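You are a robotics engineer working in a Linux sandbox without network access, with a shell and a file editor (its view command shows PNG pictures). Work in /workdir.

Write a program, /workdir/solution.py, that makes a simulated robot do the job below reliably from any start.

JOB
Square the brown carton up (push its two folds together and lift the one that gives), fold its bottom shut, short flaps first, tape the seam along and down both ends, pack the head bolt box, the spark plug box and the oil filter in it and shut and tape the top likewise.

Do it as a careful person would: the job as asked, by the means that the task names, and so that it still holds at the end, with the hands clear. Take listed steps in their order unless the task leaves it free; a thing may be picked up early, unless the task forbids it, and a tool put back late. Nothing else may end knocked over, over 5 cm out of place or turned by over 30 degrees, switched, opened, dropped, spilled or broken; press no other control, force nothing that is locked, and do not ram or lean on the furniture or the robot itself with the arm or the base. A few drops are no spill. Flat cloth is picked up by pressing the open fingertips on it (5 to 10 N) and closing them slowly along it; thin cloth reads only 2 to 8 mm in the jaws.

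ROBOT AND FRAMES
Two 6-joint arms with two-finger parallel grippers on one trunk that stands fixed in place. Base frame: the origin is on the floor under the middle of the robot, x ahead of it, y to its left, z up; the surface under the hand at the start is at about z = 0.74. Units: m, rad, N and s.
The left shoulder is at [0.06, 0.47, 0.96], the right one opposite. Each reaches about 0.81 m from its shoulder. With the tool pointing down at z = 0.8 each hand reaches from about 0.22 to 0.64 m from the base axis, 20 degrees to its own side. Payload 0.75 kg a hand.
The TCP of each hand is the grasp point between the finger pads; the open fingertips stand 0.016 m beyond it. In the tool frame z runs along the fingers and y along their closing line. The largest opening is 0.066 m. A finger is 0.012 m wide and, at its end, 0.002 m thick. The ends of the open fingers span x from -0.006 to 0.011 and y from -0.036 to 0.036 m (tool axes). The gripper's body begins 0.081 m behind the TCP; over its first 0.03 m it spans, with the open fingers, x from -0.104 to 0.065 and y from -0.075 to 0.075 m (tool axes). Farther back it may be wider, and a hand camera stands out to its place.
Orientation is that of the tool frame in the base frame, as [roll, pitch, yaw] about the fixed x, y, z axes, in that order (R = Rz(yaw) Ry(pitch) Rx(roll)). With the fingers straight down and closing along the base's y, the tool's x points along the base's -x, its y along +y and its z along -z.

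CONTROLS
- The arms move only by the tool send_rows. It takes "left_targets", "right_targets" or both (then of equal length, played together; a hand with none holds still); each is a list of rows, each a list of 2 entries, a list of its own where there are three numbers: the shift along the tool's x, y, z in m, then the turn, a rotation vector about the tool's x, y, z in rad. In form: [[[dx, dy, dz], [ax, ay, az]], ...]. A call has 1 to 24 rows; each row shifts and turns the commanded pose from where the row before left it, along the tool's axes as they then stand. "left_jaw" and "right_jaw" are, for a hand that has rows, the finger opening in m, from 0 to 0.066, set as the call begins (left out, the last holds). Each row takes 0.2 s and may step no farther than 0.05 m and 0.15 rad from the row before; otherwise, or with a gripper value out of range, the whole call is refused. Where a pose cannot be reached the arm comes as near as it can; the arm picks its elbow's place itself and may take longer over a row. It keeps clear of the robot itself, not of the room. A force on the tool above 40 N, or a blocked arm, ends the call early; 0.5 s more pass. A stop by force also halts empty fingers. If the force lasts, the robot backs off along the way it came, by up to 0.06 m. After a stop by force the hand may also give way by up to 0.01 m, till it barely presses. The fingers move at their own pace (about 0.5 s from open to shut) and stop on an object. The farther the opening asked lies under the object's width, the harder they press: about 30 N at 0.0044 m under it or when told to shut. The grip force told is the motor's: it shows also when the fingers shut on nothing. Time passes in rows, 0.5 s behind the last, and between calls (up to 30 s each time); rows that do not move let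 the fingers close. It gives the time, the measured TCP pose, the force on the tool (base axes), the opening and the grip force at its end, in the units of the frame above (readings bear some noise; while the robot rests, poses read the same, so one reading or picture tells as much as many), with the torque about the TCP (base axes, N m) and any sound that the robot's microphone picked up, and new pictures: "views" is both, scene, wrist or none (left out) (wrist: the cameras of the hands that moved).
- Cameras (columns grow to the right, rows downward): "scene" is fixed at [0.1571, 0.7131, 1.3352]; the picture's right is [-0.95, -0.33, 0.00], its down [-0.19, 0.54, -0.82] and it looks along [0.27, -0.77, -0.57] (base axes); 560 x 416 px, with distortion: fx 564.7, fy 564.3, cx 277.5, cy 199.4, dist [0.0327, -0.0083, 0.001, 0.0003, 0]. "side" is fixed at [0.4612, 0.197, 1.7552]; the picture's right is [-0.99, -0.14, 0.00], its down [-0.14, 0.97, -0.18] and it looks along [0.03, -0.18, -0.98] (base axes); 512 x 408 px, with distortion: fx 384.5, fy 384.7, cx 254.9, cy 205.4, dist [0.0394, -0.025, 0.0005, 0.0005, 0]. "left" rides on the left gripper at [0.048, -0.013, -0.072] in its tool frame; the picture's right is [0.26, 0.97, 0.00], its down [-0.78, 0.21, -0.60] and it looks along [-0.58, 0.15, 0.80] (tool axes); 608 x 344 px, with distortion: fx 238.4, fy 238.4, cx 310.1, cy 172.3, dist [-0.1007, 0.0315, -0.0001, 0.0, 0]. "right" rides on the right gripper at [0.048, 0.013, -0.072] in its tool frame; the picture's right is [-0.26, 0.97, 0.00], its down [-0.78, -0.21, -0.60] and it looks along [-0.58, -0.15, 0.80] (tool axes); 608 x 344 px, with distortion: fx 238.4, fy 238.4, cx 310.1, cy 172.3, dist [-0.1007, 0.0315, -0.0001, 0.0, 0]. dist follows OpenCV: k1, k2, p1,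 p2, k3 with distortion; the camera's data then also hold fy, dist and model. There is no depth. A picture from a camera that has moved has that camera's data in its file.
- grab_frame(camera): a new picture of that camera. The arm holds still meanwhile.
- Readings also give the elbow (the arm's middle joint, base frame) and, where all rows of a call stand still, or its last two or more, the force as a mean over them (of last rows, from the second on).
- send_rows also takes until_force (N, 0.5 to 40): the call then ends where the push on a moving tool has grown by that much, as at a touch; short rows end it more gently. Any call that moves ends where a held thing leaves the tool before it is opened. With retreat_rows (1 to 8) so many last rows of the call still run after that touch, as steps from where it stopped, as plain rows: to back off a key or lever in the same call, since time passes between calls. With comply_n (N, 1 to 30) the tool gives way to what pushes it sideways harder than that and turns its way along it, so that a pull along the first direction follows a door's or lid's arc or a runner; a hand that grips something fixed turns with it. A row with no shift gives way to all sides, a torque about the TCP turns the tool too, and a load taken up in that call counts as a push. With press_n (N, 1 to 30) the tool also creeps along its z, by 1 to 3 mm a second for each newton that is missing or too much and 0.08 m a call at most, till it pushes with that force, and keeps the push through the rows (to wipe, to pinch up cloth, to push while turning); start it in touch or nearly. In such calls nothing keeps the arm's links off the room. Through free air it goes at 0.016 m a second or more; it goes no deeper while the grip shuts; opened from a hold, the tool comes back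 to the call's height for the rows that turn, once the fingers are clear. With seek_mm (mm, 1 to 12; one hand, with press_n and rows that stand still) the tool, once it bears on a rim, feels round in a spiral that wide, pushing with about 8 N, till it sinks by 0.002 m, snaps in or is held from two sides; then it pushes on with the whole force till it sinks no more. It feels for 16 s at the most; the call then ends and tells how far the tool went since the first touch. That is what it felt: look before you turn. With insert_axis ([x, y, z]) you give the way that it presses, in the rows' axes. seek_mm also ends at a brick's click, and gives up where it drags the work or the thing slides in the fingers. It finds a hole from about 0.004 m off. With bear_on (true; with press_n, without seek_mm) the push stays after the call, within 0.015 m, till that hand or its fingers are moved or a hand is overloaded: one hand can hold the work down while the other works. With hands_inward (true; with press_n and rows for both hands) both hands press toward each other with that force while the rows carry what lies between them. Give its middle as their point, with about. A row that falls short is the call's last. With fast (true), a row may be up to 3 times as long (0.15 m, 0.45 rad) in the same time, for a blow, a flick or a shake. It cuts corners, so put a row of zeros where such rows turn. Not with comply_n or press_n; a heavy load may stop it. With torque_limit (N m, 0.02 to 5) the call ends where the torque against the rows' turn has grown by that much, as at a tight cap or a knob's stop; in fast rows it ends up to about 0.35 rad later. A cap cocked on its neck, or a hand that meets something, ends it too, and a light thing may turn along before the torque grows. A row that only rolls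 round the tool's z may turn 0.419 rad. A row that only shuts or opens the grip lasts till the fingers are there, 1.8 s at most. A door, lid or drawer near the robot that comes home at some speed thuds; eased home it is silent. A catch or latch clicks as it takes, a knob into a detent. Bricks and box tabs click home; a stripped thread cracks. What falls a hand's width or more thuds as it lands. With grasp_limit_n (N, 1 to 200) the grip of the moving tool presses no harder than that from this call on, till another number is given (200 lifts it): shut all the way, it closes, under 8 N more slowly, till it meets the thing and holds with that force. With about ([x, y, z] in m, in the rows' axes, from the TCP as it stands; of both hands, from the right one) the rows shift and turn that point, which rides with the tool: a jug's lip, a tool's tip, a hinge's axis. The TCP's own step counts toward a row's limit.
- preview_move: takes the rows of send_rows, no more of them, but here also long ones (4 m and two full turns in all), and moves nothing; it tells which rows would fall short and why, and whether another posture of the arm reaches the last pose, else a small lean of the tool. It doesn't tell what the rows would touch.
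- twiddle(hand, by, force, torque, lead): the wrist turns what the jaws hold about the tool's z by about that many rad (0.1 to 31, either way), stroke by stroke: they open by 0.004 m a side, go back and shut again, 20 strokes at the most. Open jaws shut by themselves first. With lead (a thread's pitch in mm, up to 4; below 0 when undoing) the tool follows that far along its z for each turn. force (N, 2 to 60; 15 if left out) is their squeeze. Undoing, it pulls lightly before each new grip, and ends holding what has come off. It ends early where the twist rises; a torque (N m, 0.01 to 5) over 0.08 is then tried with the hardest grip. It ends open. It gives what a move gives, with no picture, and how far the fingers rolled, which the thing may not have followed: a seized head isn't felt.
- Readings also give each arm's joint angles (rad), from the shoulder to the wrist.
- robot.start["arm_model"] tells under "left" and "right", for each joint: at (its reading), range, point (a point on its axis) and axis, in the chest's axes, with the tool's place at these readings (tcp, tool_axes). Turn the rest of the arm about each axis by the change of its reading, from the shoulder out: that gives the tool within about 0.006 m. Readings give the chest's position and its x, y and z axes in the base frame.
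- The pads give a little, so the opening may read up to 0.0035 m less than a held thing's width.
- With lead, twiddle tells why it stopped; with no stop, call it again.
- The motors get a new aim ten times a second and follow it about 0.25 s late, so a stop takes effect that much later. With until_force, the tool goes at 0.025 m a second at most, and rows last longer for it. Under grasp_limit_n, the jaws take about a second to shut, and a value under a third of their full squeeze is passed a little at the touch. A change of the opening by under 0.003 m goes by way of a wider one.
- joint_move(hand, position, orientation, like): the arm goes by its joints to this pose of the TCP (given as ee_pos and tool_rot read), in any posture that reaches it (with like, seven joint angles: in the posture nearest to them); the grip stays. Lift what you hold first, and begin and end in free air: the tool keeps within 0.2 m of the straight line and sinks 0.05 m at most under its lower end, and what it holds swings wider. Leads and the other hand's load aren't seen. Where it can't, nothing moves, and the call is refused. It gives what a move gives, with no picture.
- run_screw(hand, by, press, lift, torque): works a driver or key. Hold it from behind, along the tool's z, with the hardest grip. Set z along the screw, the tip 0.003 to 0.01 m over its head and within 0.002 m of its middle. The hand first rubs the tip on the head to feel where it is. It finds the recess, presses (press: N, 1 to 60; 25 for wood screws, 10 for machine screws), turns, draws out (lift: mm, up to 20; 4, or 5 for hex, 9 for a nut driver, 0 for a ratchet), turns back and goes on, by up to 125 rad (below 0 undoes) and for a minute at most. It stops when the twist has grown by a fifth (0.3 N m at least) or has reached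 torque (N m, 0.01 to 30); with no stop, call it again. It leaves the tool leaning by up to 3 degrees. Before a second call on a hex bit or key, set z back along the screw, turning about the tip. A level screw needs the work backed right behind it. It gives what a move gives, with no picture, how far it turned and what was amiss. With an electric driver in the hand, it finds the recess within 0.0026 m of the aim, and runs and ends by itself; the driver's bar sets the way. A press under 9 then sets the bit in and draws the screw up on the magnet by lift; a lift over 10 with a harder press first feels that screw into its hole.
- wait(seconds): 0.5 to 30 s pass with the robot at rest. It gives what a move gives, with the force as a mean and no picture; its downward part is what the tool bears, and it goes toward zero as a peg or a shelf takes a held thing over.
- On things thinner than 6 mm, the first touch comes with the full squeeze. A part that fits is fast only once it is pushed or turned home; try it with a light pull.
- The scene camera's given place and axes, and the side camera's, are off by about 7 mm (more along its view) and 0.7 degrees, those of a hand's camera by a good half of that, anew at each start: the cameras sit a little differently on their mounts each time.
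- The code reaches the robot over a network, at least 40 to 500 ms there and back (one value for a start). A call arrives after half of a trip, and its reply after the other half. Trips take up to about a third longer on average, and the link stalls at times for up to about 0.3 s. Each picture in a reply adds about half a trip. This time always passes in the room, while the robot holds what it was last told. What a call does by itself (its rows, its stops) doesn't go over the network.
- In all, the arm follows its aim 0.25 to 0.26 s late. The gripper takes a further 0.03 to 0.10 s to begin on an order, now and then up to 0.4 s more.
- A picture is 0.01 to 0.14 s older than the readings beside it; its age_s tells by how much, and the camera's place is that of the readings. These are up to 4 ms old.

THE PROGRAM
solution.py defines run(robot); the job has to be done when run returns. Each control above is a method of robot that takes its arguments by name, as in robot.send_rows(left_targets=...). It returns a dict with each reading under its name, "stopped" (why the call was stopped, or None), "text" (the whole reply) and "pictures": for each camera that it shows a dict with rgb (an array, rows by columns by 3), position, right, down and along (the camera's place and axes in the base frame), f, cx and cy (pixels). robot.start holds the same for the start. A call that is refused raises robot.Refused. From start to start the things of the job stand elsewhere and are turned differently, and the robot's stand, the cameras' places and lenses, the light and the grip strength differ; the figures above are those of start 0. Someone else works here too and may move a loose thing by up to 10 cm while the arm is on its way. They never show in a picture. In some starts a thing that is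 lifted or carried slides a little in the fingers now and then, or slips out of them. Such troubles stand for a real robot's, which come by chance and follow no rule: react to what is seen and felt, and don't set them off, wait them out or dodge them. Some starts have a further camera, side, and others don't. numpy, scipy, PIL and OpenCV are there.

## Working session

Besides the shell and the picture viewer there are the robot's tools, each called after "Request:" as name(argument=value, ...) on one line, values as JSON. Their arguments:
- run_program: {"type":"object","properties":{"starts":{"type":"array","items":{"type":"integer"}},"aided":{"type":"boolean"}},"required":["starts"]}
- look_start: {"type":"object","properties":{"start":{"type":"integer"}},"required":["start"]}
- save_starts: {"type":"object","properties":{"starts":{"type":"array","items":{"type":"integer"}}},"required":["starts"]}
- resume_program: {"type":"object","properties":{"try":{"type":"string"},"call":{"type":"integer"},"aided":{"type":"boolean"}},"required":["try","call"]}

Start 0 reads:
clock: 0.0
left_ee_pos: [0.3416, 0.2415, 1.0018]
left_tool_rot: [3.135, -0.007, 3.142]
left_ft_force: [-0.5, -0.3, 0.2]
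left_wrist_torque: [-0.01, 0.04, -0.01]
left_finger_gap: 0.066
left_gripper_force: 0.0
left_joint angles: [0.682, 0.037, 0.0, 1.724, 0.0, 1.393, 0.681]
left_elbow: [0.114, 0.4259, 1.2579]
right_ee_pos: [0.2757, -0.0899, 1.058]
right_tool_rot: [-3.129, -0.005, -3.14]
right_ft_force: [-0.7, -0.7, -0.4]
right_wrist_torque: [0.01, 0.02, 0.0]
right_finger_gap: 0.066
right_gripper_force: 0.1
right_joint angles: [1.054, 0.283, 0.0, 1.201, 0.0, 1.672, 1.052]
right_elbow: [0.1298, -0.3481, 1.232]
chest position: [0.0001, -0.0001, 0.9599]
chest axes: [[1.0, 0.0004, 0.0], [-0.0004, 1.0, 0.0], [0.0, 0.0, 1.0]]
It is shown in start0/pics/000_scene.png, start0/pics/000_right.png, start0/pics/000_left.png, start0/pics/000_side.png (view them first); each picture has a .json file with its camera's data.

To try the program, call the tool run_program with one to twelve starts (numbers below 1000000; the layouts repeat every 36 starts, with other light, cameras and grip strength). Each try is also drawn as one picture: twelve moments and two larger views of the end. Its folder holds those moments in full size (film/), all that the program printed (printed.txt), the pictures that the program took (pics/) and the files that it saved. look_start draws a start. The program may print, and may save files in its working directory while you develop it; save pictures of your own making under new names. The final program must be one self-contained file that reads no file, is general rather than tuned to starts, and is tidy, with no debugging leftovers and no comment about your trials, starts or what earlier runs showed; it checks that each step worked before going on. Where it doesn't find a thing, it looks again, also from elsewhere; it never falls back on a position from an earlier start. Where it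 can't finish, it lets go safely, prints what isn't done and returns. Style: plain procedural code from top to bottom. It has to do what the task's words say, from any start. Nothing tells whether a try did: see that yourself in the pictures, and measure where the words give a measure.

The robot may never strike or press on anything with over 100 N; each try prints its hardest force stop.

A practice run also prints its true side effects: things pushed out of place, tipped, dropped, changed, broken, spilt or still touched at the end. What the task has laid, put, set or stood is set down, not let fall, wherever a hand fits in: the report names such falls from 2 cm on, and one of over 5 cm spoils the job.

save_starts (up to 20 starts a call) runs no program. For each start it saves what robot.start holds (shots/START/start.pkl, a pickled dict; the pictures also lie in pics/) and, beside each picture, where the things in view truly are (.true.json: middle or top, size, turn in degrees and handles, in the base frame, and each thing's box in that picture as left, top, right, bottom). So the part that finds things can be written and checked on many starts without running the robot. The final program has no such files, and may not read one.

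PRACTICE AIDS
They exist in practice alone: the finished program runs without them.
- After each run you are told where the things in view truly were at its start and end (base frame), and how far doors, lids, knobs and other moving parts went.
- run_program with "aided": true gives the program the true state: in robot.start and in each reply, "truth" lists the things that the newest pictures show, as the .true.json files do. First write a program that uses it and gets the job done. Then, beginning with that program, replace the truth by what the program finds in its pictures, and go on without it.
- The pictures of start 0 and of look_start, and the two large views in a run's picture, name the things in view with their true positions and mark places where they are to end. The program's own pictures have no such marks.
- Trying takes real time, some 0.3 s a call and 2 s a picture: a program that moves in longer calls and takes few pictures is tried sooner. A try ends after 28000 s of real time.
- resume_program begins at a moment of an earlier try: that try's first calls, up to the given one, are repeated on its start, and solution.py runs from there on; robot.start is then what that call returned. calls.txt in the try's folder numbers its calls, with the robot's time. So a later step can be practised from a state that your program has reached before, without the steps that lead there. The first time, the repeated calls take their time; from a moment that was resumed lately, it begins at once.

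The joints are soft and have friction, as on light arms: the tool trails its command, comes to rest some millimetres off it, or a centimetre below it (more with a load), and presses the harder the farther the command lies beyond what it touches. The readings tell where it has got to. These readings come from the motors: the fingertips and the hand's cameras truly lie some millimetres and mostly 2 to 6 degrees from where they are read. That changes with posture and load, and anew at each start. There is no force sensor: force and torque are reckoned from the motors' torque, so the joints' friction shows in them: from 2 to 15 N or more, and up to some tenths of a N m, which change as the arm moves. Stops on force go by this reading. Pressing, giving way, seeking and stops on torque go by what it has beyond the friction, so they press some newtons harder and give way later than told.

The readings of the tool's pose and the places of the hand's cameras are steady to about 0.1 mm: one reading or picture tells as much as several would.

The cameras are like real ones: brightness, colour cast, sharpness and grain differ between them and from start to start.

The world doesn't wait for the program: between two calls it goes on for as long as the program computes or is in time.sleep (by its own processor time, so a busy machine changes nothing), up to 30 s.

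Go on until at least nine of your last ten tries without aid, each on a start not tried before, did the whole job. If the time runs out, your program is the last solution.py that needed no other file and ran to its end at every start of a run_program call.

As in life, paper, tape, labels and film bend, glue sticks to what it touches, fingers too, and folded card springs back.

```bash
cd /workdir; ls -laR . | head -60; nproc; free -g
```

```text
.:
total 16
drwxr-xr-x  4 agent agent 4096 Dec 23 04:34 .
drwxr-xr-x 22 root  root  4096 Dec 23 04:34 ..
drwxr-xr-x  2 agent agent 4096 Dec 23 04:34 pics
drwxr-xr-x  3 agent agent 4096 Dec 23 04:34 start0

./pics:
total 8
drwxr-xr-x 2 agent agent 4096 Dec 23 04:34 .
drwxr-xr-x 4 agent agent 4096 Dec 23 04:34 ..

./start0:
total 12
drwxr-xr-x 3 agent agent 4096 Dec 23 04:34 .
drwxr-xr-x 4 agent agent 4096 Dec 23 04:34 ..
drwxr-xr-x 2 agent agent 4096 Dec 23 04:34 pics

./start0/pics:
total 1296
drwxr-xr-x 2 agent agent   4096 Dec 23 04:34 .
drwxr-xr-x 3 agent agent   4096 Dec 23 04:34 ..
-rw-r--r-- 1 agent agent    272 Jan  1  1970 000_left.json
-rw-r--r-- 1 agent agent 308116 Jan  1  1970 000_left.png
-rw-r--r-- 1 agent agent    276 Jan  1  1970 000_right.json
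-rw-r--r-- 1 agent agent 332210 Jan  1  1970 000_right.png
-rw-r--r-- 1 agent agent    275 Jan  1  1970 000_scene.json
-rw-r--r-- 1 agent agent 362721 Jan  1  1970 000_scene.png
-rw-r--r-- 1 agent agent    274 Jan  1  1970 000_side.json
-rw-r--r-- 1 agent agent 288523 Jan  1  1970 000_side.png
2
               total        used        free      shared  buff/cache   available
Mem:               3           0           3           0           0           3
Swap:              0           0           0
```

View /workdir/start0/pics/000_scene.png

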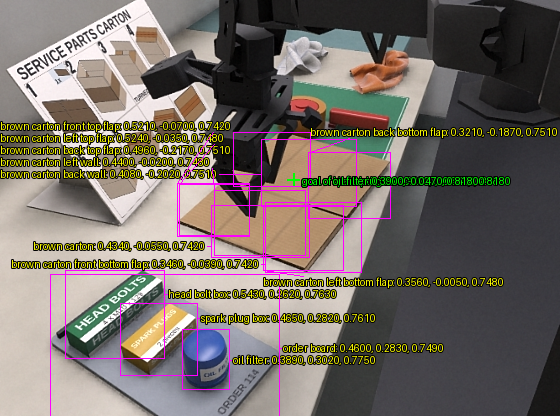

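View /workdir/start0/pics/000_side.png

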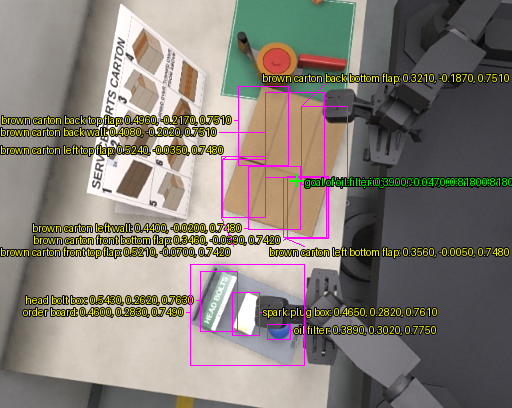

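View /workdir/start0/pics/000_left.png

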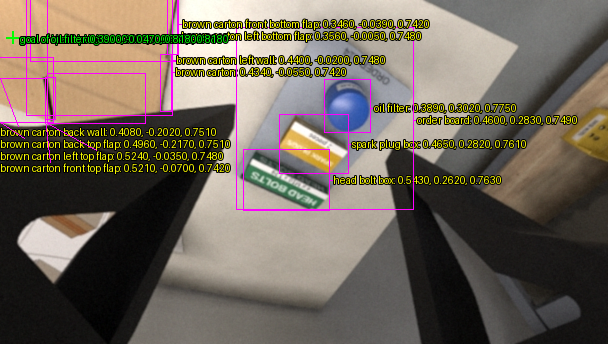

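View /workdir/start0/pics/000_right.png

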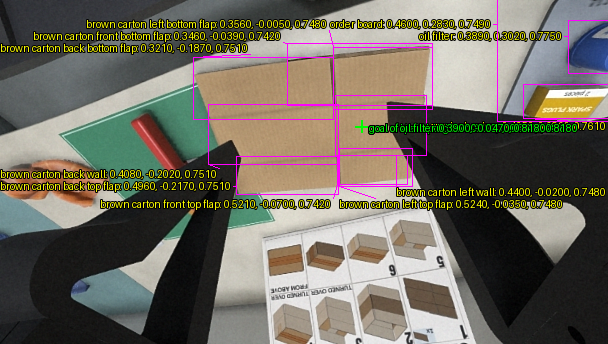

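Request:
save_starts(starts=[0,1,2,3,4,5,6,7,8,9,10,11,12,13,14,15,16,17,18,19])

```text
shots/0: start.pkl, pics/000_scene.true.json, pics/000_right.true.json, pics/000_left.true.json, pics/000_side.true.json
shots/1: start.pkl, pics/000_scene.true.json, pics/000_right.true.json, pics/000_left.true.json, pics/000_side.true.json
shots/2: start.pkl, pics/000_scene.true.json, pics/000_right.true.json, pics/000_left.true.json, pics/000_side.true.json
shots/3: start.pkl, pics/000_scene.true.json, pics/000_right.true.json, pics/000_left.true.json, pics/000_side.true.json
shots/4: start.pkl, pics/000_scene.true.json, pics/000_right.true.json, pics/000_left.true.json, pics/000_side.true.json
shots/5: start.pkl, pics/000_scene.true.json, pics/000_right.true.json, pics/000_left.true.json, pics/000_side.true.json
shots/6: start.pkl, pics/000_scene.true.json, pics/000_right.true.json, pics/000_left.true.json, pics/000_side.true.json
shots/7: start.pkl, pics/000_scene.true.json, pics/000_right.true.json, pics/000_left.true.json, pics/000_side.true.json
shots/8: start.pkl, pics/000_scene.true.json, pics/000_right.true.json, pics/000_left.true.json, pics/000_side.true.json
shots/9: start.pkl, pics/000_scene.true.json, pics/000_right.true.json, pics/000_left.true.json, pics/000_side.true.json
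shots/10: start.pkl, pics/000_scene.true.json, pics/000_right.true.json, pics/000_left.true.json, pics/000_side.true.json
shots/11: start.pkl, pics/000_scene.true.json, pics/000_right.true.json, pics/000_left.true.json, pics/000_side.true.json
shots/12: start.pkl, pics/000_scene.true.json, pics/000_right.true.json, pics/000_left.true.json, pics/000_side.true.json
shots/13: start.pkl, pics/000_scene.true.json, pics/000_right.true.json, pics/000_left.true.json, pics/000_side.true.json
shots/14: start.pkl, pics/000_scene.true.json, pics/000_right.true.json, pics/000_left.true.json, pics/000_side.true.json
shots/15: start.pkl, pics/000_scene.true.json, pics/000_right.true.json, pics/000_left.true.json, pics/000_side.true.json
shots/16: start.pkl, pics/000_scene.true.json, pics/000_right.true.json, pics/000_left.true.json, pics/000_side.true.json
shots/17: start.pkl, pics/000_scene.true.json, pics/000_right.true.json, pics/000_left.true.json, pics/000_side.true.json
shots/18: start.pkl, pics/000_scene.true.json, pics/000_right.true.json, pics/000_left.true.json, pics/000_side.true.json
shots/19: start.pkl, pics/000_scene.true.json, pics/000_right.true.json, pics/000_left.true.json, pics/000_side.true.json
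```

```bash
cd /workdir; cat start0/pics/*.json; python3 -V; python3 -c "import cv2, scipy, numpy; print(cv2.__version__, scipy.__version__, numpy.__version__)"; pip list 2>/dev/null | head -50
```

```text
{"position": [0.2953, 0.2282, 1.0744], "right": [-0.2569, 0.9664, 0.0086], "down": [0.7799, 0.202, 0.5924], "along": [0.5708, 0.159, -0.8055], "f": 238.4, "cx": 310.1, "cy": 172.3, "fy": 238.4, "dist": [-0.1007, 0.0315, -0.0001, 0.0, 0], "model": "radial", "age_s": 0.033}{"position": [0.2287, -0.0758, 1.1306], "right": [0.2541, 0.9671, -0.012], "down": [0.7789, -0.1972, 0.5953], "along": [0.5733, -0.1607, -0.8034], "f": 238.4, "cx": 310.1, "cy": 172.3, "fy": 238.4, "dist": [-0.1007, 0.0315, -0.0001, 0.0, 0], "model": "radial", "age_s": 0.054}{"position": [0.1571, 0.7131, 1.3352], "right": [-0.9452, -0.3265, 0.0], "down": [-0.1873, 0.5424, -0.819], "along": [0.2674, -0.7741, -0.5738], "f": 564.7, "cx": 277.5, "cy": 199.4, "fy": 564.3, "dist": [0.0327, -0.0083, 0.001, 0.0003, 0], "model": "radial", "age_s": 0.042}{"position": [0.4612, 0.197, 1.7552], "right": [-0.9897, -0.1432, 0.0], "down": [-0.1409, 0.9739, -0.1781], "along": [0.0255, -0.1763, -0.984], "f": 384.5, "cx": 254.9, "cy": 205.4, "fy": 384.7, "dist": [0.0394, -0.025, 0.0005, 0.0005, 0], "model": "radial", "age_s": 0.028}Python 3.13.15
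4.12.0 1.16.1 2.3.5
```

```bash
cd /workdir; ls -R shots/0; for c in scene side right left; do echo $c; cat shots/0/pics/000_$c.true.json; echo; done; python3 -c "
import pickle
s=pickle.load(open('shots/0/start.pkl','rb'))
for k,v in s.items():
    if k=='pictures':
        for c,p in v.items(): print(c,{kk:(vv if kk!='rgb' else vv.shape) for kk,vv in p.items()})
    else: print(k,':',v)
"
```

```text
shots/0:
pics
start.pkl

shots/0/pics:
000_left.json
000_left.png
000_left.true.json
000_right.json
000_right.png
000_right.true.json
000_scene.json
000_scene.png
000_scene.true.json
000_side.json
000_side.png
000_side.true.json
scene
{"time_s": 0.0, "things": [{"name": "brown carton", "centre": [0.434, -0.055, 0.742], "size": [0.22, 0.101, 0.004], "yaw": -100.0, "tilt": 0, "foot_top_z": [0.74, 0.743], "box": [211, 205, 309, 257]}, {"name": "head bolt box", "centre": [0.543, 0.262, 0.763], "size": [0.138, 0.04, 0.03], "yaw": -105.0, "tilt": 0, "foot_top_z": [0.748, 0.778], "box": [65, 270, 164, 358]}, {"name": "brown carton inside", "top": [0.39, -0.047, 0.818], "size": [0.208, 0.138], "yaw": -100.0}, {"name": "spark plug box", "centre": [0.465, 0.282, 0.761], "size": [0.09, 0.048, 0.026], "yaw": -105.0, "tilt": 0, "foot_top_z": [0.748, 0.774], "box": [120, 303, 197, 375]}, {"name": "oil filter", "centre": [0.389, 0.302, 0.775], "size": [0.056, 0.056, 0.054], "yaw": -105.0, "tilt": 0, "foot_top_z": [0.748, 0.802], "box": [182, 329, 229, 389]}, {"name": "order board", "centre": [0.46, 0.283, 0.749], "size": [0.16, 0.27, 0.018], "yaw": -105.0, "tilt": 0, "foot_top_z": [0.74, 0.758], "box": [50, 274, 279, 419]}, {"name": "brown carton back bottom flap", "centre": [0.321, -0.187, 0.751], "handles": [[0.285, -0.217, 0.751]], "moves": "turns", "axis": [-0.17, -0.99, 0.0], "pivot":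 [0.358, -0.194, 0.751], "now": 0.0, "shut_open": [90.0, 0.0], "box": [308, 152, 390, 218]}, {"name": "brown carton front bottom flap", "centre": [0.346, -0.039, 0.742], "handles": [[0.323, 0.001, 0.742]], "moves": "turns", "axis": [0.17, 0.99, 0.0], "pivot": [0.384, -0.046, 0.742], "now": 0.0, "shut_open": [90.0, 0.0], "box": [265, 202, 361, 272]}, {"name": "brown carton left bottom flap", "centre": [0.356, -0.005, 0.748], "handles": [[0.323, -0.024, 0.749]], "moves": "turns", "axis": [-0.17, -0.98, 0.03], "pivot": [0.394, -0.012, 0.748], "now": 0.0, "shut_open": [90.0, 0.0], "box": [263, 205, 343, 270]}, {"name": "brown carton back wall", "centre": [0.408, -0.202, 0.751], "moves": "turns", "axis": [-0.99, 0.17, 0.0], "pivot": [0.389, -0.311, 0.749], "now": 178.0, "shut_open": [90.0, 0.0], "box": [261, 139, 356, 206]}, {"name": "brown carton left wall", "centre": [0.44, -0.02, 0.748], "moves": "turns", "axis": [-0.99, 0.17, 0.0], "pivot": [0.427, -0.094, 0.749], "now": 2.0, "shut_open": [90.0, 0.0], "box": [214, 190, 305, 255]}, {"name": "brown carton back top flap", "centre": [0.496, -0.217, 0.751], "handles": [[0.525, -0.223, 0.751]], "moves": "turns", "axis": [0.17, 0.99, 0.0], "pivot": [0.458, -0.211, 0.751], "now": 0.0, "shut_open": [90.0, 0.0], "box": [233, 132, 310, 186]}, {"name": "brown carton left top flap", "centre": [0.524, -0.035, 0.748], "handles": [[0.553, -0.04, 0.748]], "moves": "turns", "axis": [0.17, 0.98, -0.03], "pivot": [0.486, -0.028, 0.748], "now": 0.0, "shut_open": [90.0, 0.0], "box": [179, 184, 249, 235]}, {"name": "brown carton front top flap", "centre": [0.521, -0.07, 0.742], "handles": [[0.551, -0.075, 0.742]], "moves": "turns", "axis": [-0.17, -0.99, 0.0], "pivot": [0.484, -0.063, 0.742], "now": 0.0, "shut_open": [90.0, 0.0], "box": [177, 183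, 249, 236]}]}
side
{"time_s": 0.0, "things": [{"name": "brown carton", "centre": [0.434, -0.055, 0.742], "size": [0.22, 0.101, 0.004], "yaw": -100.0, "tilt": 0, "foot_top_z": [0.74, 0.743]}, {"name": "head bolt box", "centre": [0.543, 0.262, 0.763], "size": [0.138, 0.04, 0.03], "yaw": -105.0, "tilt": 0, "foot_top_z": [0.748, 0.778], "box": [200, 271, 237, 331]}, {"name": "brown carton inside", "top": [0.39, -0.047, 0.818], "size": [0.208, 0.138], "yaw": -100.0}, {"name": "spark plug box", "centre": [0.465, 0.282, 0.761], "size": [0.09, 0.048, 0.026], "yaw": -105.0, "tilt": 0, "foot_top_z": [0.748, 0.774], "box": [232, 292, 259, 335]}, {"name": "oil filter", "centre": [0.389, 0.302, 0.775], "size": [0.056, 0.056, 0.054], "yaw": -105.0, "tilt": 0, "foot_top_z": [0.748, 0.802], "box": [267, 324, 290, 339]}, {"name": "order board", "centre": [0.46, 0.283, 0.749], "size": [0.16, 0.27, 0.018], "yaw": -105.0, "tilt": 0, "foot_top_z": [0.74, 0.758], "box": [190, 264, 304, 365]}, {"name": "brown carton back bottom flap", "centre": [0.321, -0.187, 0.751], "handles": [[0.285, -0.217, 0.751]], "moves": "turns", "axis": [-0.17, -0.99, 0.0], "pivot": [0.358, -0.194, 0.751], "now": 0.0, "shut_open": [90.0, 0.0], "box": [301, 106, 347, 184]}, {"name": "brown carton front bottom flap", "centre": [0.346, -0.039, 0.742], "handles": [[0.323, 0.001, 0.742]], "moves": "turns", "axis": [0.17, 0.99, 0.0], "pivot": [0.384, -0.046, 0.742], "now": 0.0, "shut_open": [90.0, 0.0], "box": [287, 176, 328, 238]}, {"name": "brown carton left bottom flap", "centre": [0.356, -0.005, 0.748], "handles": [[0.323, -0.024, 0.749]], "moves": "turns", "axis": [-0.17, -0.98, 0.03], "pivot": [0.394, -0.012, 0.748], "now": 0.0, "shut_open": [90.0, 0.0], "box": [283, 177, 326, 237]}, {"name": "brown carton back wall",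 "centre": [0.408, -0.202, 0.751], "moves": "turns", "axis": [-0.99, 0.17, 0.0], "pivot": [0.389, -0.311, 0.749], "now": 178.0, "shut_open": [90.0, 0.0], "box": [265, 92, 324, 177]}, {"name": "brown carton left wall", "centre": [0.44, -0.02, 0.748], "moves": "turns", "axis": [-0.99, 0.17, 0.0], "pivot": [0.427, -0.094, 0.749], "now": 2.0, "shut_open": [90.0, 0.0], "box": [248, 166, 300, 229]}, {"name": "brown carton back top flap", "centre": [0.496, -0.217, 0.751], "handles": [[0.525, -0.223, 0.751]], "moves": "turns", "axis": [0.17, 0.99, 0.0], "pivot": [0.458, -0.211, 0.751], "now": 0.0, "shut_open": [90.0, 0.0], "box": [238, 86, 288, 165]}, {"name": "brown carton left top flap", "centre": [0.524, -0.035, 0.748], "handles": [[0.553, -0.04, 0.748]], "moves": "turns", "axis": [0.17, 0.98, -0.03], "pivot": [0.486, -0.028, 0.748], "now": 0.0, "shut_open": [90.0, 0.0], "box": [222, 159, 265, 217]}, {"name": "brown carton front top flap", "centre": [0.521, -0.07, 0.742], "handles": [[0.551, -0.075, 0.742]], "moves": "turns", "axis": [-0.17, -0.99, 0.0], "pivot": [0.484, -0.063, 0.742], "now": 0.0, "shut_open": [90.0, 0.0], "box": [221, 156, 265, 217]}]}
right
{"time_s": 0.0, "things": [{"name": "brown carton", "centre": [0.434, -0.055, 0.742], "size": [0.22, 0.101, 0.004], "yaw": -100.0, "tilt": 0, "foot_top_z": [0.74, 0.743]}, {"name": "head bolt box", "centre": [0.543, 0.262, 0.763], "size": [0.138, 0.04, 0.03], "yaw": -105.0, "tilt": 0, "foot_top_z": [0.748, 0.778]}, {"name": "brown carton inside", "top": [0.39, -0.047, 0.818], "size": [0.208, 0.138], "yaw": -100.0}, {"name": "spark plug box", "centre": [0.465, 0.282, 0.761], "size": [0.09, 0.048, 0.026], "yaw": -105.0, "tilt": 0, "foot_top_z": [0.748, 0.774], "box": [523, 84, 611, 118]}, {"name": "oil filter", "centre":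 [0.389, 0.302, 0.775], "size": [0.056, 0.056, 0.054], "yaw": -105.0, "tilt": 0, "foot_top_z": [0.748, 0.802], "box": [568, 20, 627, 73]}, {"name": "order board", "centre": [0.46, 0.283, 0.749], "size": [0.16, 0.27, 0.018], "yaw": -105.0, "tilt": 0, "foot_top_z": [0.74, 0.758], "box": [497, -10, 631, 121]}, {"name": "brown carton back bottom flap", "centre": [0.321, -0.187, 0.751], "handles": [[0.285, -0.217, 0.751]], "moves": "turns", "axis": [-0.17, -0.99, 0.0], "pivot": [0.358, -0.194, 0.751], "now": 0.0, "shut_open": [90.0, 0.0], "box": [193, 57, 333, 119]}, {"name": "brown carton front bottom flap", "centre": [0.346, -0.039, 0.742], "handles": [[0.323, 0.001, 0.742]], "moves": "turns", "axis": [0.17, 0.99, 0.0], "pivot": [0.384, -0.046, 0.742], "now": 0.0, "shut_open": [90.0, 0.0], "box": [287, 43, 432, 105]}, {"name": "brown carton left bottom flap", "centre": [0.356, -0.005, 0.748], "handles": [[0.323, -0.024, 0.749]], "moves": "turns", "axis": [-0.17, -0.98, 0.03], "pivot": [0.394, -0.012, 0.748], "now": 0.0, "shut_open": [90.0, 0.0], "box": [333, 47, 432, 109]}, {"name": "brown carton back wall", "centre": [0.408, -0.202, 0.751], "moves": "turns", "axis": [-0.99, 0.17, 0.0], "pivot": [0.389, -0.311, 0.749], "now": 178.0, "shut_open": [90.0, 0.0], "box": [208, 104, 338, 164]}, {"name": "brown carton left wall", "centre": [0.44, -0.02, 0.748], "moves": "turns", "axis": [-0.99, 0.17, 0.0], "pivot": [0.427, -0.094, 0.749], "now": 2.0, "shut_open": [90.0, 0.0], "box": [335, 95, 426, 155]}, {"name": "brown carton back top flap", "centre": [0.496, -0.217, 0.751], "handles": [[0.525, -0.223, 0.751]], "moves": "turns", "axis": [0.17, 0.99, 0.0], "pivot": [0.458, -0.211, 0.751], "now": 0.0, "shut_open": [90.0, 0.0], "box": [236, 156, 338, 194]}, {"name": "brown carton left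 top flap", "centre": [0.524, -0.035, 0.748], "handles": [[0.553, -0.04, 0.748]], "moves": "turns", "axis": [0.17, 0.98, -0.03], "pivot": [0.486, -0.028, 0.748], "now": 0.0, "shut_open": [90.0, 0.0], "box": [339, 148, 412, 186]}, {"name": "brown carton front top flap", "centre": [0.521, -0.07, 0.742], "handles": [[0.551, -0.075, 0.742]], "moves": "turns", "axis": [-0.17, -0.99, 0.0], "pivot": [0.484, -0.063, 0.742], "now": 0.0, "shut_open": [90.0, 0.0], "box": [337, 155, 407, 184]}]}
left
{"time_s": 0.0, "things": [{"name": "brown carton", "centre": [0.434, -0.055, 0.742], "size": [0.22, 0.101, 0.004], "yaw": -100.0, "tilt": 0, "foot_top_z": [0.74, 0.743], "box": [160, 54, 171, 111]}, {"name": "head bolt box", "centre": [0.543, 0.262, 0.763], "size": [0.138, 0.04, 0.03], "yaw": -105.0, "tilt": 0, "foot_top_z": [0.748, 0.778], "box": [243, 149, 329, 210]}, {"name": "brown carton inside", "top": [0.39, -0.047, 0.818], "size": [0.208, 0.138], "yaw": -100.0}, {"name": "spark plug box", "centre": [0.465, 0.282, 0.761], "size": [0.09, 0.048, 0.026], "yaw": -105.0, "tilt": 0, "foot_top_z": [0.748, 0.774], "box": [279, 114, 348, 173]}, {"name": "oil filter", "centre": [0.389, 0.302, 0.775], "size": [0.056, 0.056, 0.054], "yaw": -105.0, "tilt": 0, "foot_top_z": [0.748, 0.802], "box": [324, 79, 370, 132]}, {"name": "order board", "centre": [0.46, 0.283, 0.749], "size": [0.16, 0.27, 0.018], "yaw": -105.0, "tilt": 0, "foot_top_z": [0.74, 0.758], "box": [236, 27, 413, 209]}, {"name": "brown carton back bottom flap", "centre": [0.321, -0.187, 0.751], "handles": [[0.285, -0.217, 0.751]], "moves": "turns", "axis": [-0.17, -0.99, 0.0], "pivot": [0.358, -0.194, 0.751], "now": 0.0, "shut_open": [90.0, 0.0]}, {"name": "brown carton front bottom flap", "centre": [0.346, -0.039, 0.742], "handles":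 [[0.323, 0.001, 0.742]], "moves": "turns", "axis": [0.17, 0.99, 0.0], "pivot": [0.384, -0.046, 0.742], "now": 0.0, "shut_open": [90.0, 0.0], "box": [167, -6, 178, 54]}, {"name": "brown carton left bottom flap", "centre": [0.356, -0.005, 0.748], "handles": [[0.323, -0.024, 0.749]], "moves": "turns", "axis": [-0.17, -0.98, 0.03], "pivot": [0.394, -0.012, 0.748], "now": 0.0, "shut_open": [90.0, 0.0], "box": [30, -6, 177, 61]}, {"name": "brown carton back wall", "centre": [0.408, -0.202, 0.751], "moves": "turns", "axis": [-0.99, 0.17, 0.0], "pivot": [0.389, -0.311, 0.749], "now": 178.0, "shut_open": [90.0, 0.0], "box": [-10, -10, 47, 78]}, {"name": "brown carton left wall", "centre": [0.44, -0.02, 0.748], "moves": "turns", "axis": [-0.99, 0.17, 0.0], "pivot": [0.427, -0.094, 0.749], "now": 2.0, "shut_open": [90.0, 0.0], "box": [26, -6, 172, 115]}, {"name": "brown carton back top flap", "centre": [0.496, -0.217, 0.751], "handles": [[0.525, -0.223, 0.751]], "moves": "turns", "axis": [0.17, 0.99, 0.0], "pivot": [0.458, -0.211, 0.751], "now": 0.0, "shut_open": [90.0, 0.0], "box": [-4, 57, 53, 122]}, {"name": "brown carton left top flap", "centre": [0.524, -0.035, 0.748], "handles": [[0.553, -0.04, 0.748]], "moves": "turns", "axis": [0.17, 0.98, -0.03], "pivot": [0.486, -0.028, 0.748], "now": 0.0, "shut_open": [90.0, 0.0], "box": [47, 73, 145, 123]}, {"name": "brown carton front top flap", "centre": [0.521, -0.07, 0.742], "handles": [[0.551, -0.075, 0.742]], "moves": "turns", "axis": [-0.17, -0.99, 0.0], "pivot": [0.484, -0.063, 0.742], "now": 0.0, "shut_open": [90.0, 0.0], "box": [45, 77, 55, 119]}]}
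stopped : None
text : clock: 0.0
left_ee_pos: [0.3416, 0.2415, 1.0018]
left_tool_rot: [3.135, -0.007, 3.142]
left_ft_force: [-0.5, -0.3, 0.2]
left_wrist_torque: [-0.01, 0.04, -0.01]
left_finger_gap: 0.066
left_gripper_force: 0.0
left_joint angles: [0.682, 0.037, 0.0, 1.724, 0.0, 1.393, 0.681]
left_elbow: [0.114, 0.4259, 1.2579]
right_ee_pos: [0.2757, -0.0899, 1.058]
right_tool_rot: [-3.129, -0.005, -3.14]
right_ft_force: [-0.7, -0.7, -0.4]
right_wrist_torque: [0.01, 0.02, 0.0]
right_finger_gap: 0.066
right_gripper_force: 0.1
right_joint angles: [1.054, 0.283, 0.0, 1.201, 0.0, 1.672, 1.052]
right_elbow: [0.1298, -0.3481, 1.232]
chest position: [0.0001, -0.0001, 0.9599]
chest axes: [[1.0, 0.0004, 0.0], [-0.0004, 1.0, 0.0], [0.0, 0.0, 1.0]]
clock : 0.0
left_ee_pos : [0.3416, 0.2415, 1.0018]
left_tool_rot : [3.135, -0.007, 3.142]
left_ft_force : [-0.5, -0.3, 0.2]
left_wrist_torque : [-0.01, 0.04, -0.01]
left_finger_gap : 0.066
left_gripper_force : 0.0
left_joint angles : [0.682, 0.037, 0.0, 1.724, 0.0, 1.393, 0.681]
left_elbow : [0.114, 0.4259, 1.2579]
right_ee_pos : [0.2757, -0.0899, 1.058]
right_tool_rot : [-3.129, -0.005, -3.14]
right_ft_force : [-0.7, -0.7, -0.4]
right_wrist_torque : [0.01, 0.02, 0.0]
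right_finger_gap : 0.066
right_gripper_force : 0.1
right_joint angles : [1.054, 0.283, 0.0, 1.201, 0.0, 1.672, 1.052]
right_elbow : [0.1298, -0.3481, 1.232]
chest position : [0.0001, -0.0001, 0.9599]
chest axes : [[1.0, 0.0004, 0.0], [-0.0004, 1.0, 0.0], [0.0, 0.0, 1.0]]
scene {'position': array([0.1571, 0.7131, 1.3352]), 'right': array([-0.9452, -0.3265,  0.    ]), 'down': array([-0.1873,  0.5424, -0.819 ]), 'along': array([ 0.2674, -0.7741, -0.5738]), 'f': 564.7, 'cx': 277.5, 'cy': 199.4, 'fy': 564.3, 'dist': array([ 0.0327, -0.0083,  0.001 ,  0.0003,  0.    ]), 'model': 'radial', 'age_s': 0.042, 'rgb': (416, 560, 3)}
right {'position': array([ 0.2287, -0.0758,  1.1306]), 'right': array([ 0.2541,  0.9671, -0.012 ]), 'down': array([ 0.7789, -0.1972,  0.5953]), 'along': array([ 0.5733, -0.1607, -0.8034]), 'f': 238.4, 'cx': 310.1, 'cy': 172.3, 'fy': 238.4, 'dist': array([-1.007e-01,  3.150e-02, -1.000e-04,  0.000e+00,  0.000e+00]), 'model': 'radial', 'age_s': 0.054, 'rgb': (344, 608, 3)}
left {'position': array([0.2953, 0.2282, 1.0744]), 'right': array([-0.2569,  0.9664,  0.0086]), 'down': array([0.7799, 0.202 , 0.5924]), 'along': array([ 0.5708,  0.159 , -0.8055]), 'f': 238.4, 'cx': 310.1, 'cy': 172.3, 'fy': 238.4, 'dist': array([-1.007e-01,  3.150e-02, -1.000e-04,  0.000e+00,  0.000e+00]), 'model': 'radial', 'age_s': 0.033, 'rgb': (344, 608, 3)}
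side {'position': array([0.4612, 0.197 , 1.7552]), 'right': array([-0.9897, -0.1432,  0.    ]), 'down': array([-0.1409,  0.9739, -0.1781]), 'along': array([ 0.0255, -0.1763, -0.984 ]), 'f': 384.5, 'cx': 254.9, 'cy': 205.4, 'fy': 384.7, 'dist': array([ 0.0394, -0.025 ,  0.0005,  0.0005,  0.    ]), 'model': 'radial', 'age_s': 0.028, 'rgb': (408, 512, 3)}
arm_model : {'left': {'at': [0.68155, 0.03613, 0.0, 1.72351, 0.00035, 1.39277, 0.6805], 'range': [[-3.05433, 3.05433], [-1.81514, 1.22173], [0.0, 0.0], [0.03491, 3.10669], [-3.05433, 3.05433], [-1.8326, 2.19911], [-3.05433, 3.05433]], 'point': [[0.06, 0.47, -0.048], [0.06, 0.47, 0.0], [0.06, 0.47, 0.0], [0.1146, 0.4257, 0.2977], [0.2672, 0.3019, 0.2601], [0.3435, 0.24, 0.2413], [0.3426, 0.2407, 0.1366]], 'axis': [[0.0, 0.0, -1.0], [0.63, 0.7766, 0.0], [0.0, 0.0, 0.0], [0.63, 0.7766, 0.0], [-0.7628, 0.6188, 0.1878], [0.63, 0.7766, -0.0003], [0.0086, -0.0066, 0.9999]], 'slides': [False, False, False, False, False, False, False], 'tcp': [0.3418, 0.2414, 0.0416], 'tool_axes': [[-1.0, 0.0002, 0.0079], [0.0002, 1.0, 0.0066], [-0.0078, 0.0066, -0.9999]]}, 'right': {'at': [1.05488, 0.28205, 0.0, 1.20131, -0.00035, 1.6715, 1.05296], 'range': [[-3.05433, 3.05433], [-1.81514, 1.22173], [0.0, 0.0], [0.03491, 3.10669], [-3.05433, 3.05433], [-1.8326, 2.19911], [-3.05433, 3.05433]], 'point': [[0.06, -0.47, -0.0481], [0.06, -0.47, 0.0], [0.06, -0.47, 0.0], [0.1294, -0.3476, 0.2716], [0.2277, -0.1743, 0.289], [0.2769, -0.0876, 0.2977], [0.2762, -0.0889, 0.193]], 'axis': [[0.0, 0.0, 1.0], [-0.8698, 0.4933, 0.0], [0.0, 0.0, 0.0], [-0.8698, 0.4933, 0.0], [0.4915, 0.8665, 0.0873], [-0.8698, 0.4934, -0.0003], [-0.0063, -0.0118, -0.9999]], 'slides': [False, False, False, False, False, False, False], 'tcp': [0.2757, -0.09, 0.098], 'tool_axes': [[-1.0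, -0.0011, 0.0055], [-0.0011, 0.9999, -0.0118], [-0.0055, -0.0118, -0.9999]]}}
```

Request:
save_starts(starts=[20,21,22,23,24,25,26,27,28,29,30,31,32,33,34,35])

```text
shots/20: start.pkl, pics/000_scene.true.json, pics/000_right.true.json, pics/000_left.true.json, pics/000_side.true.json
shots/21: start.pkl, pics/000_scene.true.json, pics/000_right.true.json, pics/000_left.true.json, pics/000_side.true.json
shots/22: start.pkl, pics/000_scene.true.json, pics/000_right.true.json, pics/000_left.true.json, pics/000_side.true.json
shots/23: start.pkl, pics/000_scene.true.json, pics/000_right.true.json, pics/000_left.true.json, pics/000_side.true.json
shots/24: start.pkl, pics/000_scene.true.json, pics/000_right.true.json, pics/000_left.true.json, pics/000_side.true.json
shots/25: start.pkl, pics/000_scene.true.json, pics/000_right.true.json, pics/000_left.true.json, pics/000_side.true.json
shots/26: start.pkl, pics/000_scene.true.json, pics/000_right.true.json, pics/000_left.true.json, pics/000_side.true.json
shots/27: start.pkl, pics/000_scene.true.json, pics/000_right.true.json, pics/000_left.true.json, pics/000_side.true.json
shots/28: start.pkl, pics/000_scene.true.json, pics/000_right.true.json, pics/000_left.true.json, pics/000_side.true.json
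shots/29: start.pkl, pics/000_scene.true.json, pics/000_right.true.json, pics/000_left.true.json, pics/000_side.true.json
shots/30: start.pkl, pics/000_scene.true.json, pics/000_right.true.json, pics/000_left.true.json, pics/000_side.true.json
shots/31: start.pkl, pics/000_scene.true.json, pics/000_right.true.json, pics/000_left.true.json, pics/000_side.true.json
shots/32: start.pkl, pics/000_scene.true.json, pics/000_right.true.json, pics/000_left.true.json, pics/000_side.true.json
shots/33: start.pkl, pics/000_scene.true.json, pics/000_right.true.json, pics/000_left.true.json, pics/000_side.true.json
shots/34: start.pkl, pics/000_scene.true.json, pics/000_right.true.json, pics/000_left.true.json, pics/000_side.true.json
shots/35: start.pkl, pics/000_scene.true.json, pics/000_right.true.json, pics/000_left.true.json, pics/000_side.true.json
```

```bash
cd /workdir; mkdir -p v; cat > mont.py <<'E'
import sys, cv2, numpy as np
def mont(files, out, cols=3, scale=1.0, labels=True):
    ims=[]
    for f in files:
        im=cv2.imread(f)
        if im is None: continue
        if scale!=1: im=cv2.resize(im,None,fx=scale,fy=scale,interpolation=cv2.INTER_CUBIC if scale>1 else cv2.INTER_AREA)
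        if labels:
            lab='/'.join(f.split('/')[-3:]).replace('/pics','').replace('.png','')
            cv2.putText(im,lab,(3,14),0,0.45,(0,0,0),3);cv2.putText(im,lab,(3,14),0,0.45,(0,255,255),1)
        ims.append(im)
    h=max(i.shape[0] for i in ims); w=max(i.shape[1] for i in ims)
    cols=min(cols,len(ims))
    rows=(len(ims)+cols-1)//cols
    M=np.zeros((rows*h,cols*w,3),np.uint8)
    for k,im in enumerate(ims):
        r,c=divmod(k,cols); M[r*h:r*h+im.shape[0],c*w:c*w+im.shape[1]]=im
    cv2.imwrite(out,M)
if __name__=='__main__':
    mont(sys.argv[4:],sys.argv[1],int(sys.argv[2]),float(sys.argv[3]))
E
python3 mont.py v/a.png 2 1.7 shots/0/pics/000_{scene,side,right,left}.png
python3 mont.py v/b.png 4 0.9 shots/{1,2,3,4,5,6,7,8,9,10,11,12}/pics/000_side.png
python3 - <<'E'
import json,pickle
for s in range(36):
    T={t['name']:t for t in json.load(open(f'shots/{s}/pics/000_scene.true.json'))['things']}
    S=pickle.load(open(f'shots/{s}/start.pkl','rb'))
    c=T['brown carton']
    print(s,c['centre'],c['size'],c['yaw'],'in',T['brown carton inside']['top'],'|',[ (T[n]['centre'][:2],T[n]['yaw']) for n in ('head bolt box','spark plug box','oil filter') if n in T], [n for n in T if 'carton' not in n and n not in ('head bolt box','spark plug box','oil filter','order board')])
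E
```

```text
0 [0.434, -0.055, 0.742] [0.22, 0.101, 0.004] -100.0 in [0.39, -0.047, 0.818] | [([0.543, 0.262], -105.0), ([0.465, 0.282], -105.0), ([0.389, 0.302], -105.0)] []
1 [0.418, -0.064, 0.742] [0.22, 0.101, 0.004] -68.0 in [0.377, -0.081, 0.818] | [([0.539, 0.242], 174.0), ([0.547, 0.321], 174.0), ([0.555, 0.4], 174.0)] []
2 [0.407, -0.069, 0.742] [0.22, 0.101, 0.004] -89.0 in [0.363, -0.069, 0.818] | [([0.355, 0.182], 138.0), ([0.408, 0.241], 138.0), ([0.461, 0.299], 138.0)] []
3 [0.384, -0.124, 0.742] [0.22, 0.101, 0.004] -86.0 in [0.34, -0.127, 0.818] | [([0.62, 0.177], -93.0), ([0.54, 0.18], -93.0), ([0.461, 0.184], -93.0)] ['red tape gun', 'leaflet']
4 [0.455, -0.154, 0.742] [0.22, 0.101, 0.004] -86.0 in [0.41, -0.157, 0.818] | [([0.605, 0.078], -136.0), ([0.549, 0.135], -136.0), ([0.495, 0.192], -136.0)] []Traceback (most recent call last):
  File "<stdin>", line 5, in <module>
KeyError: 'brown carton'
```

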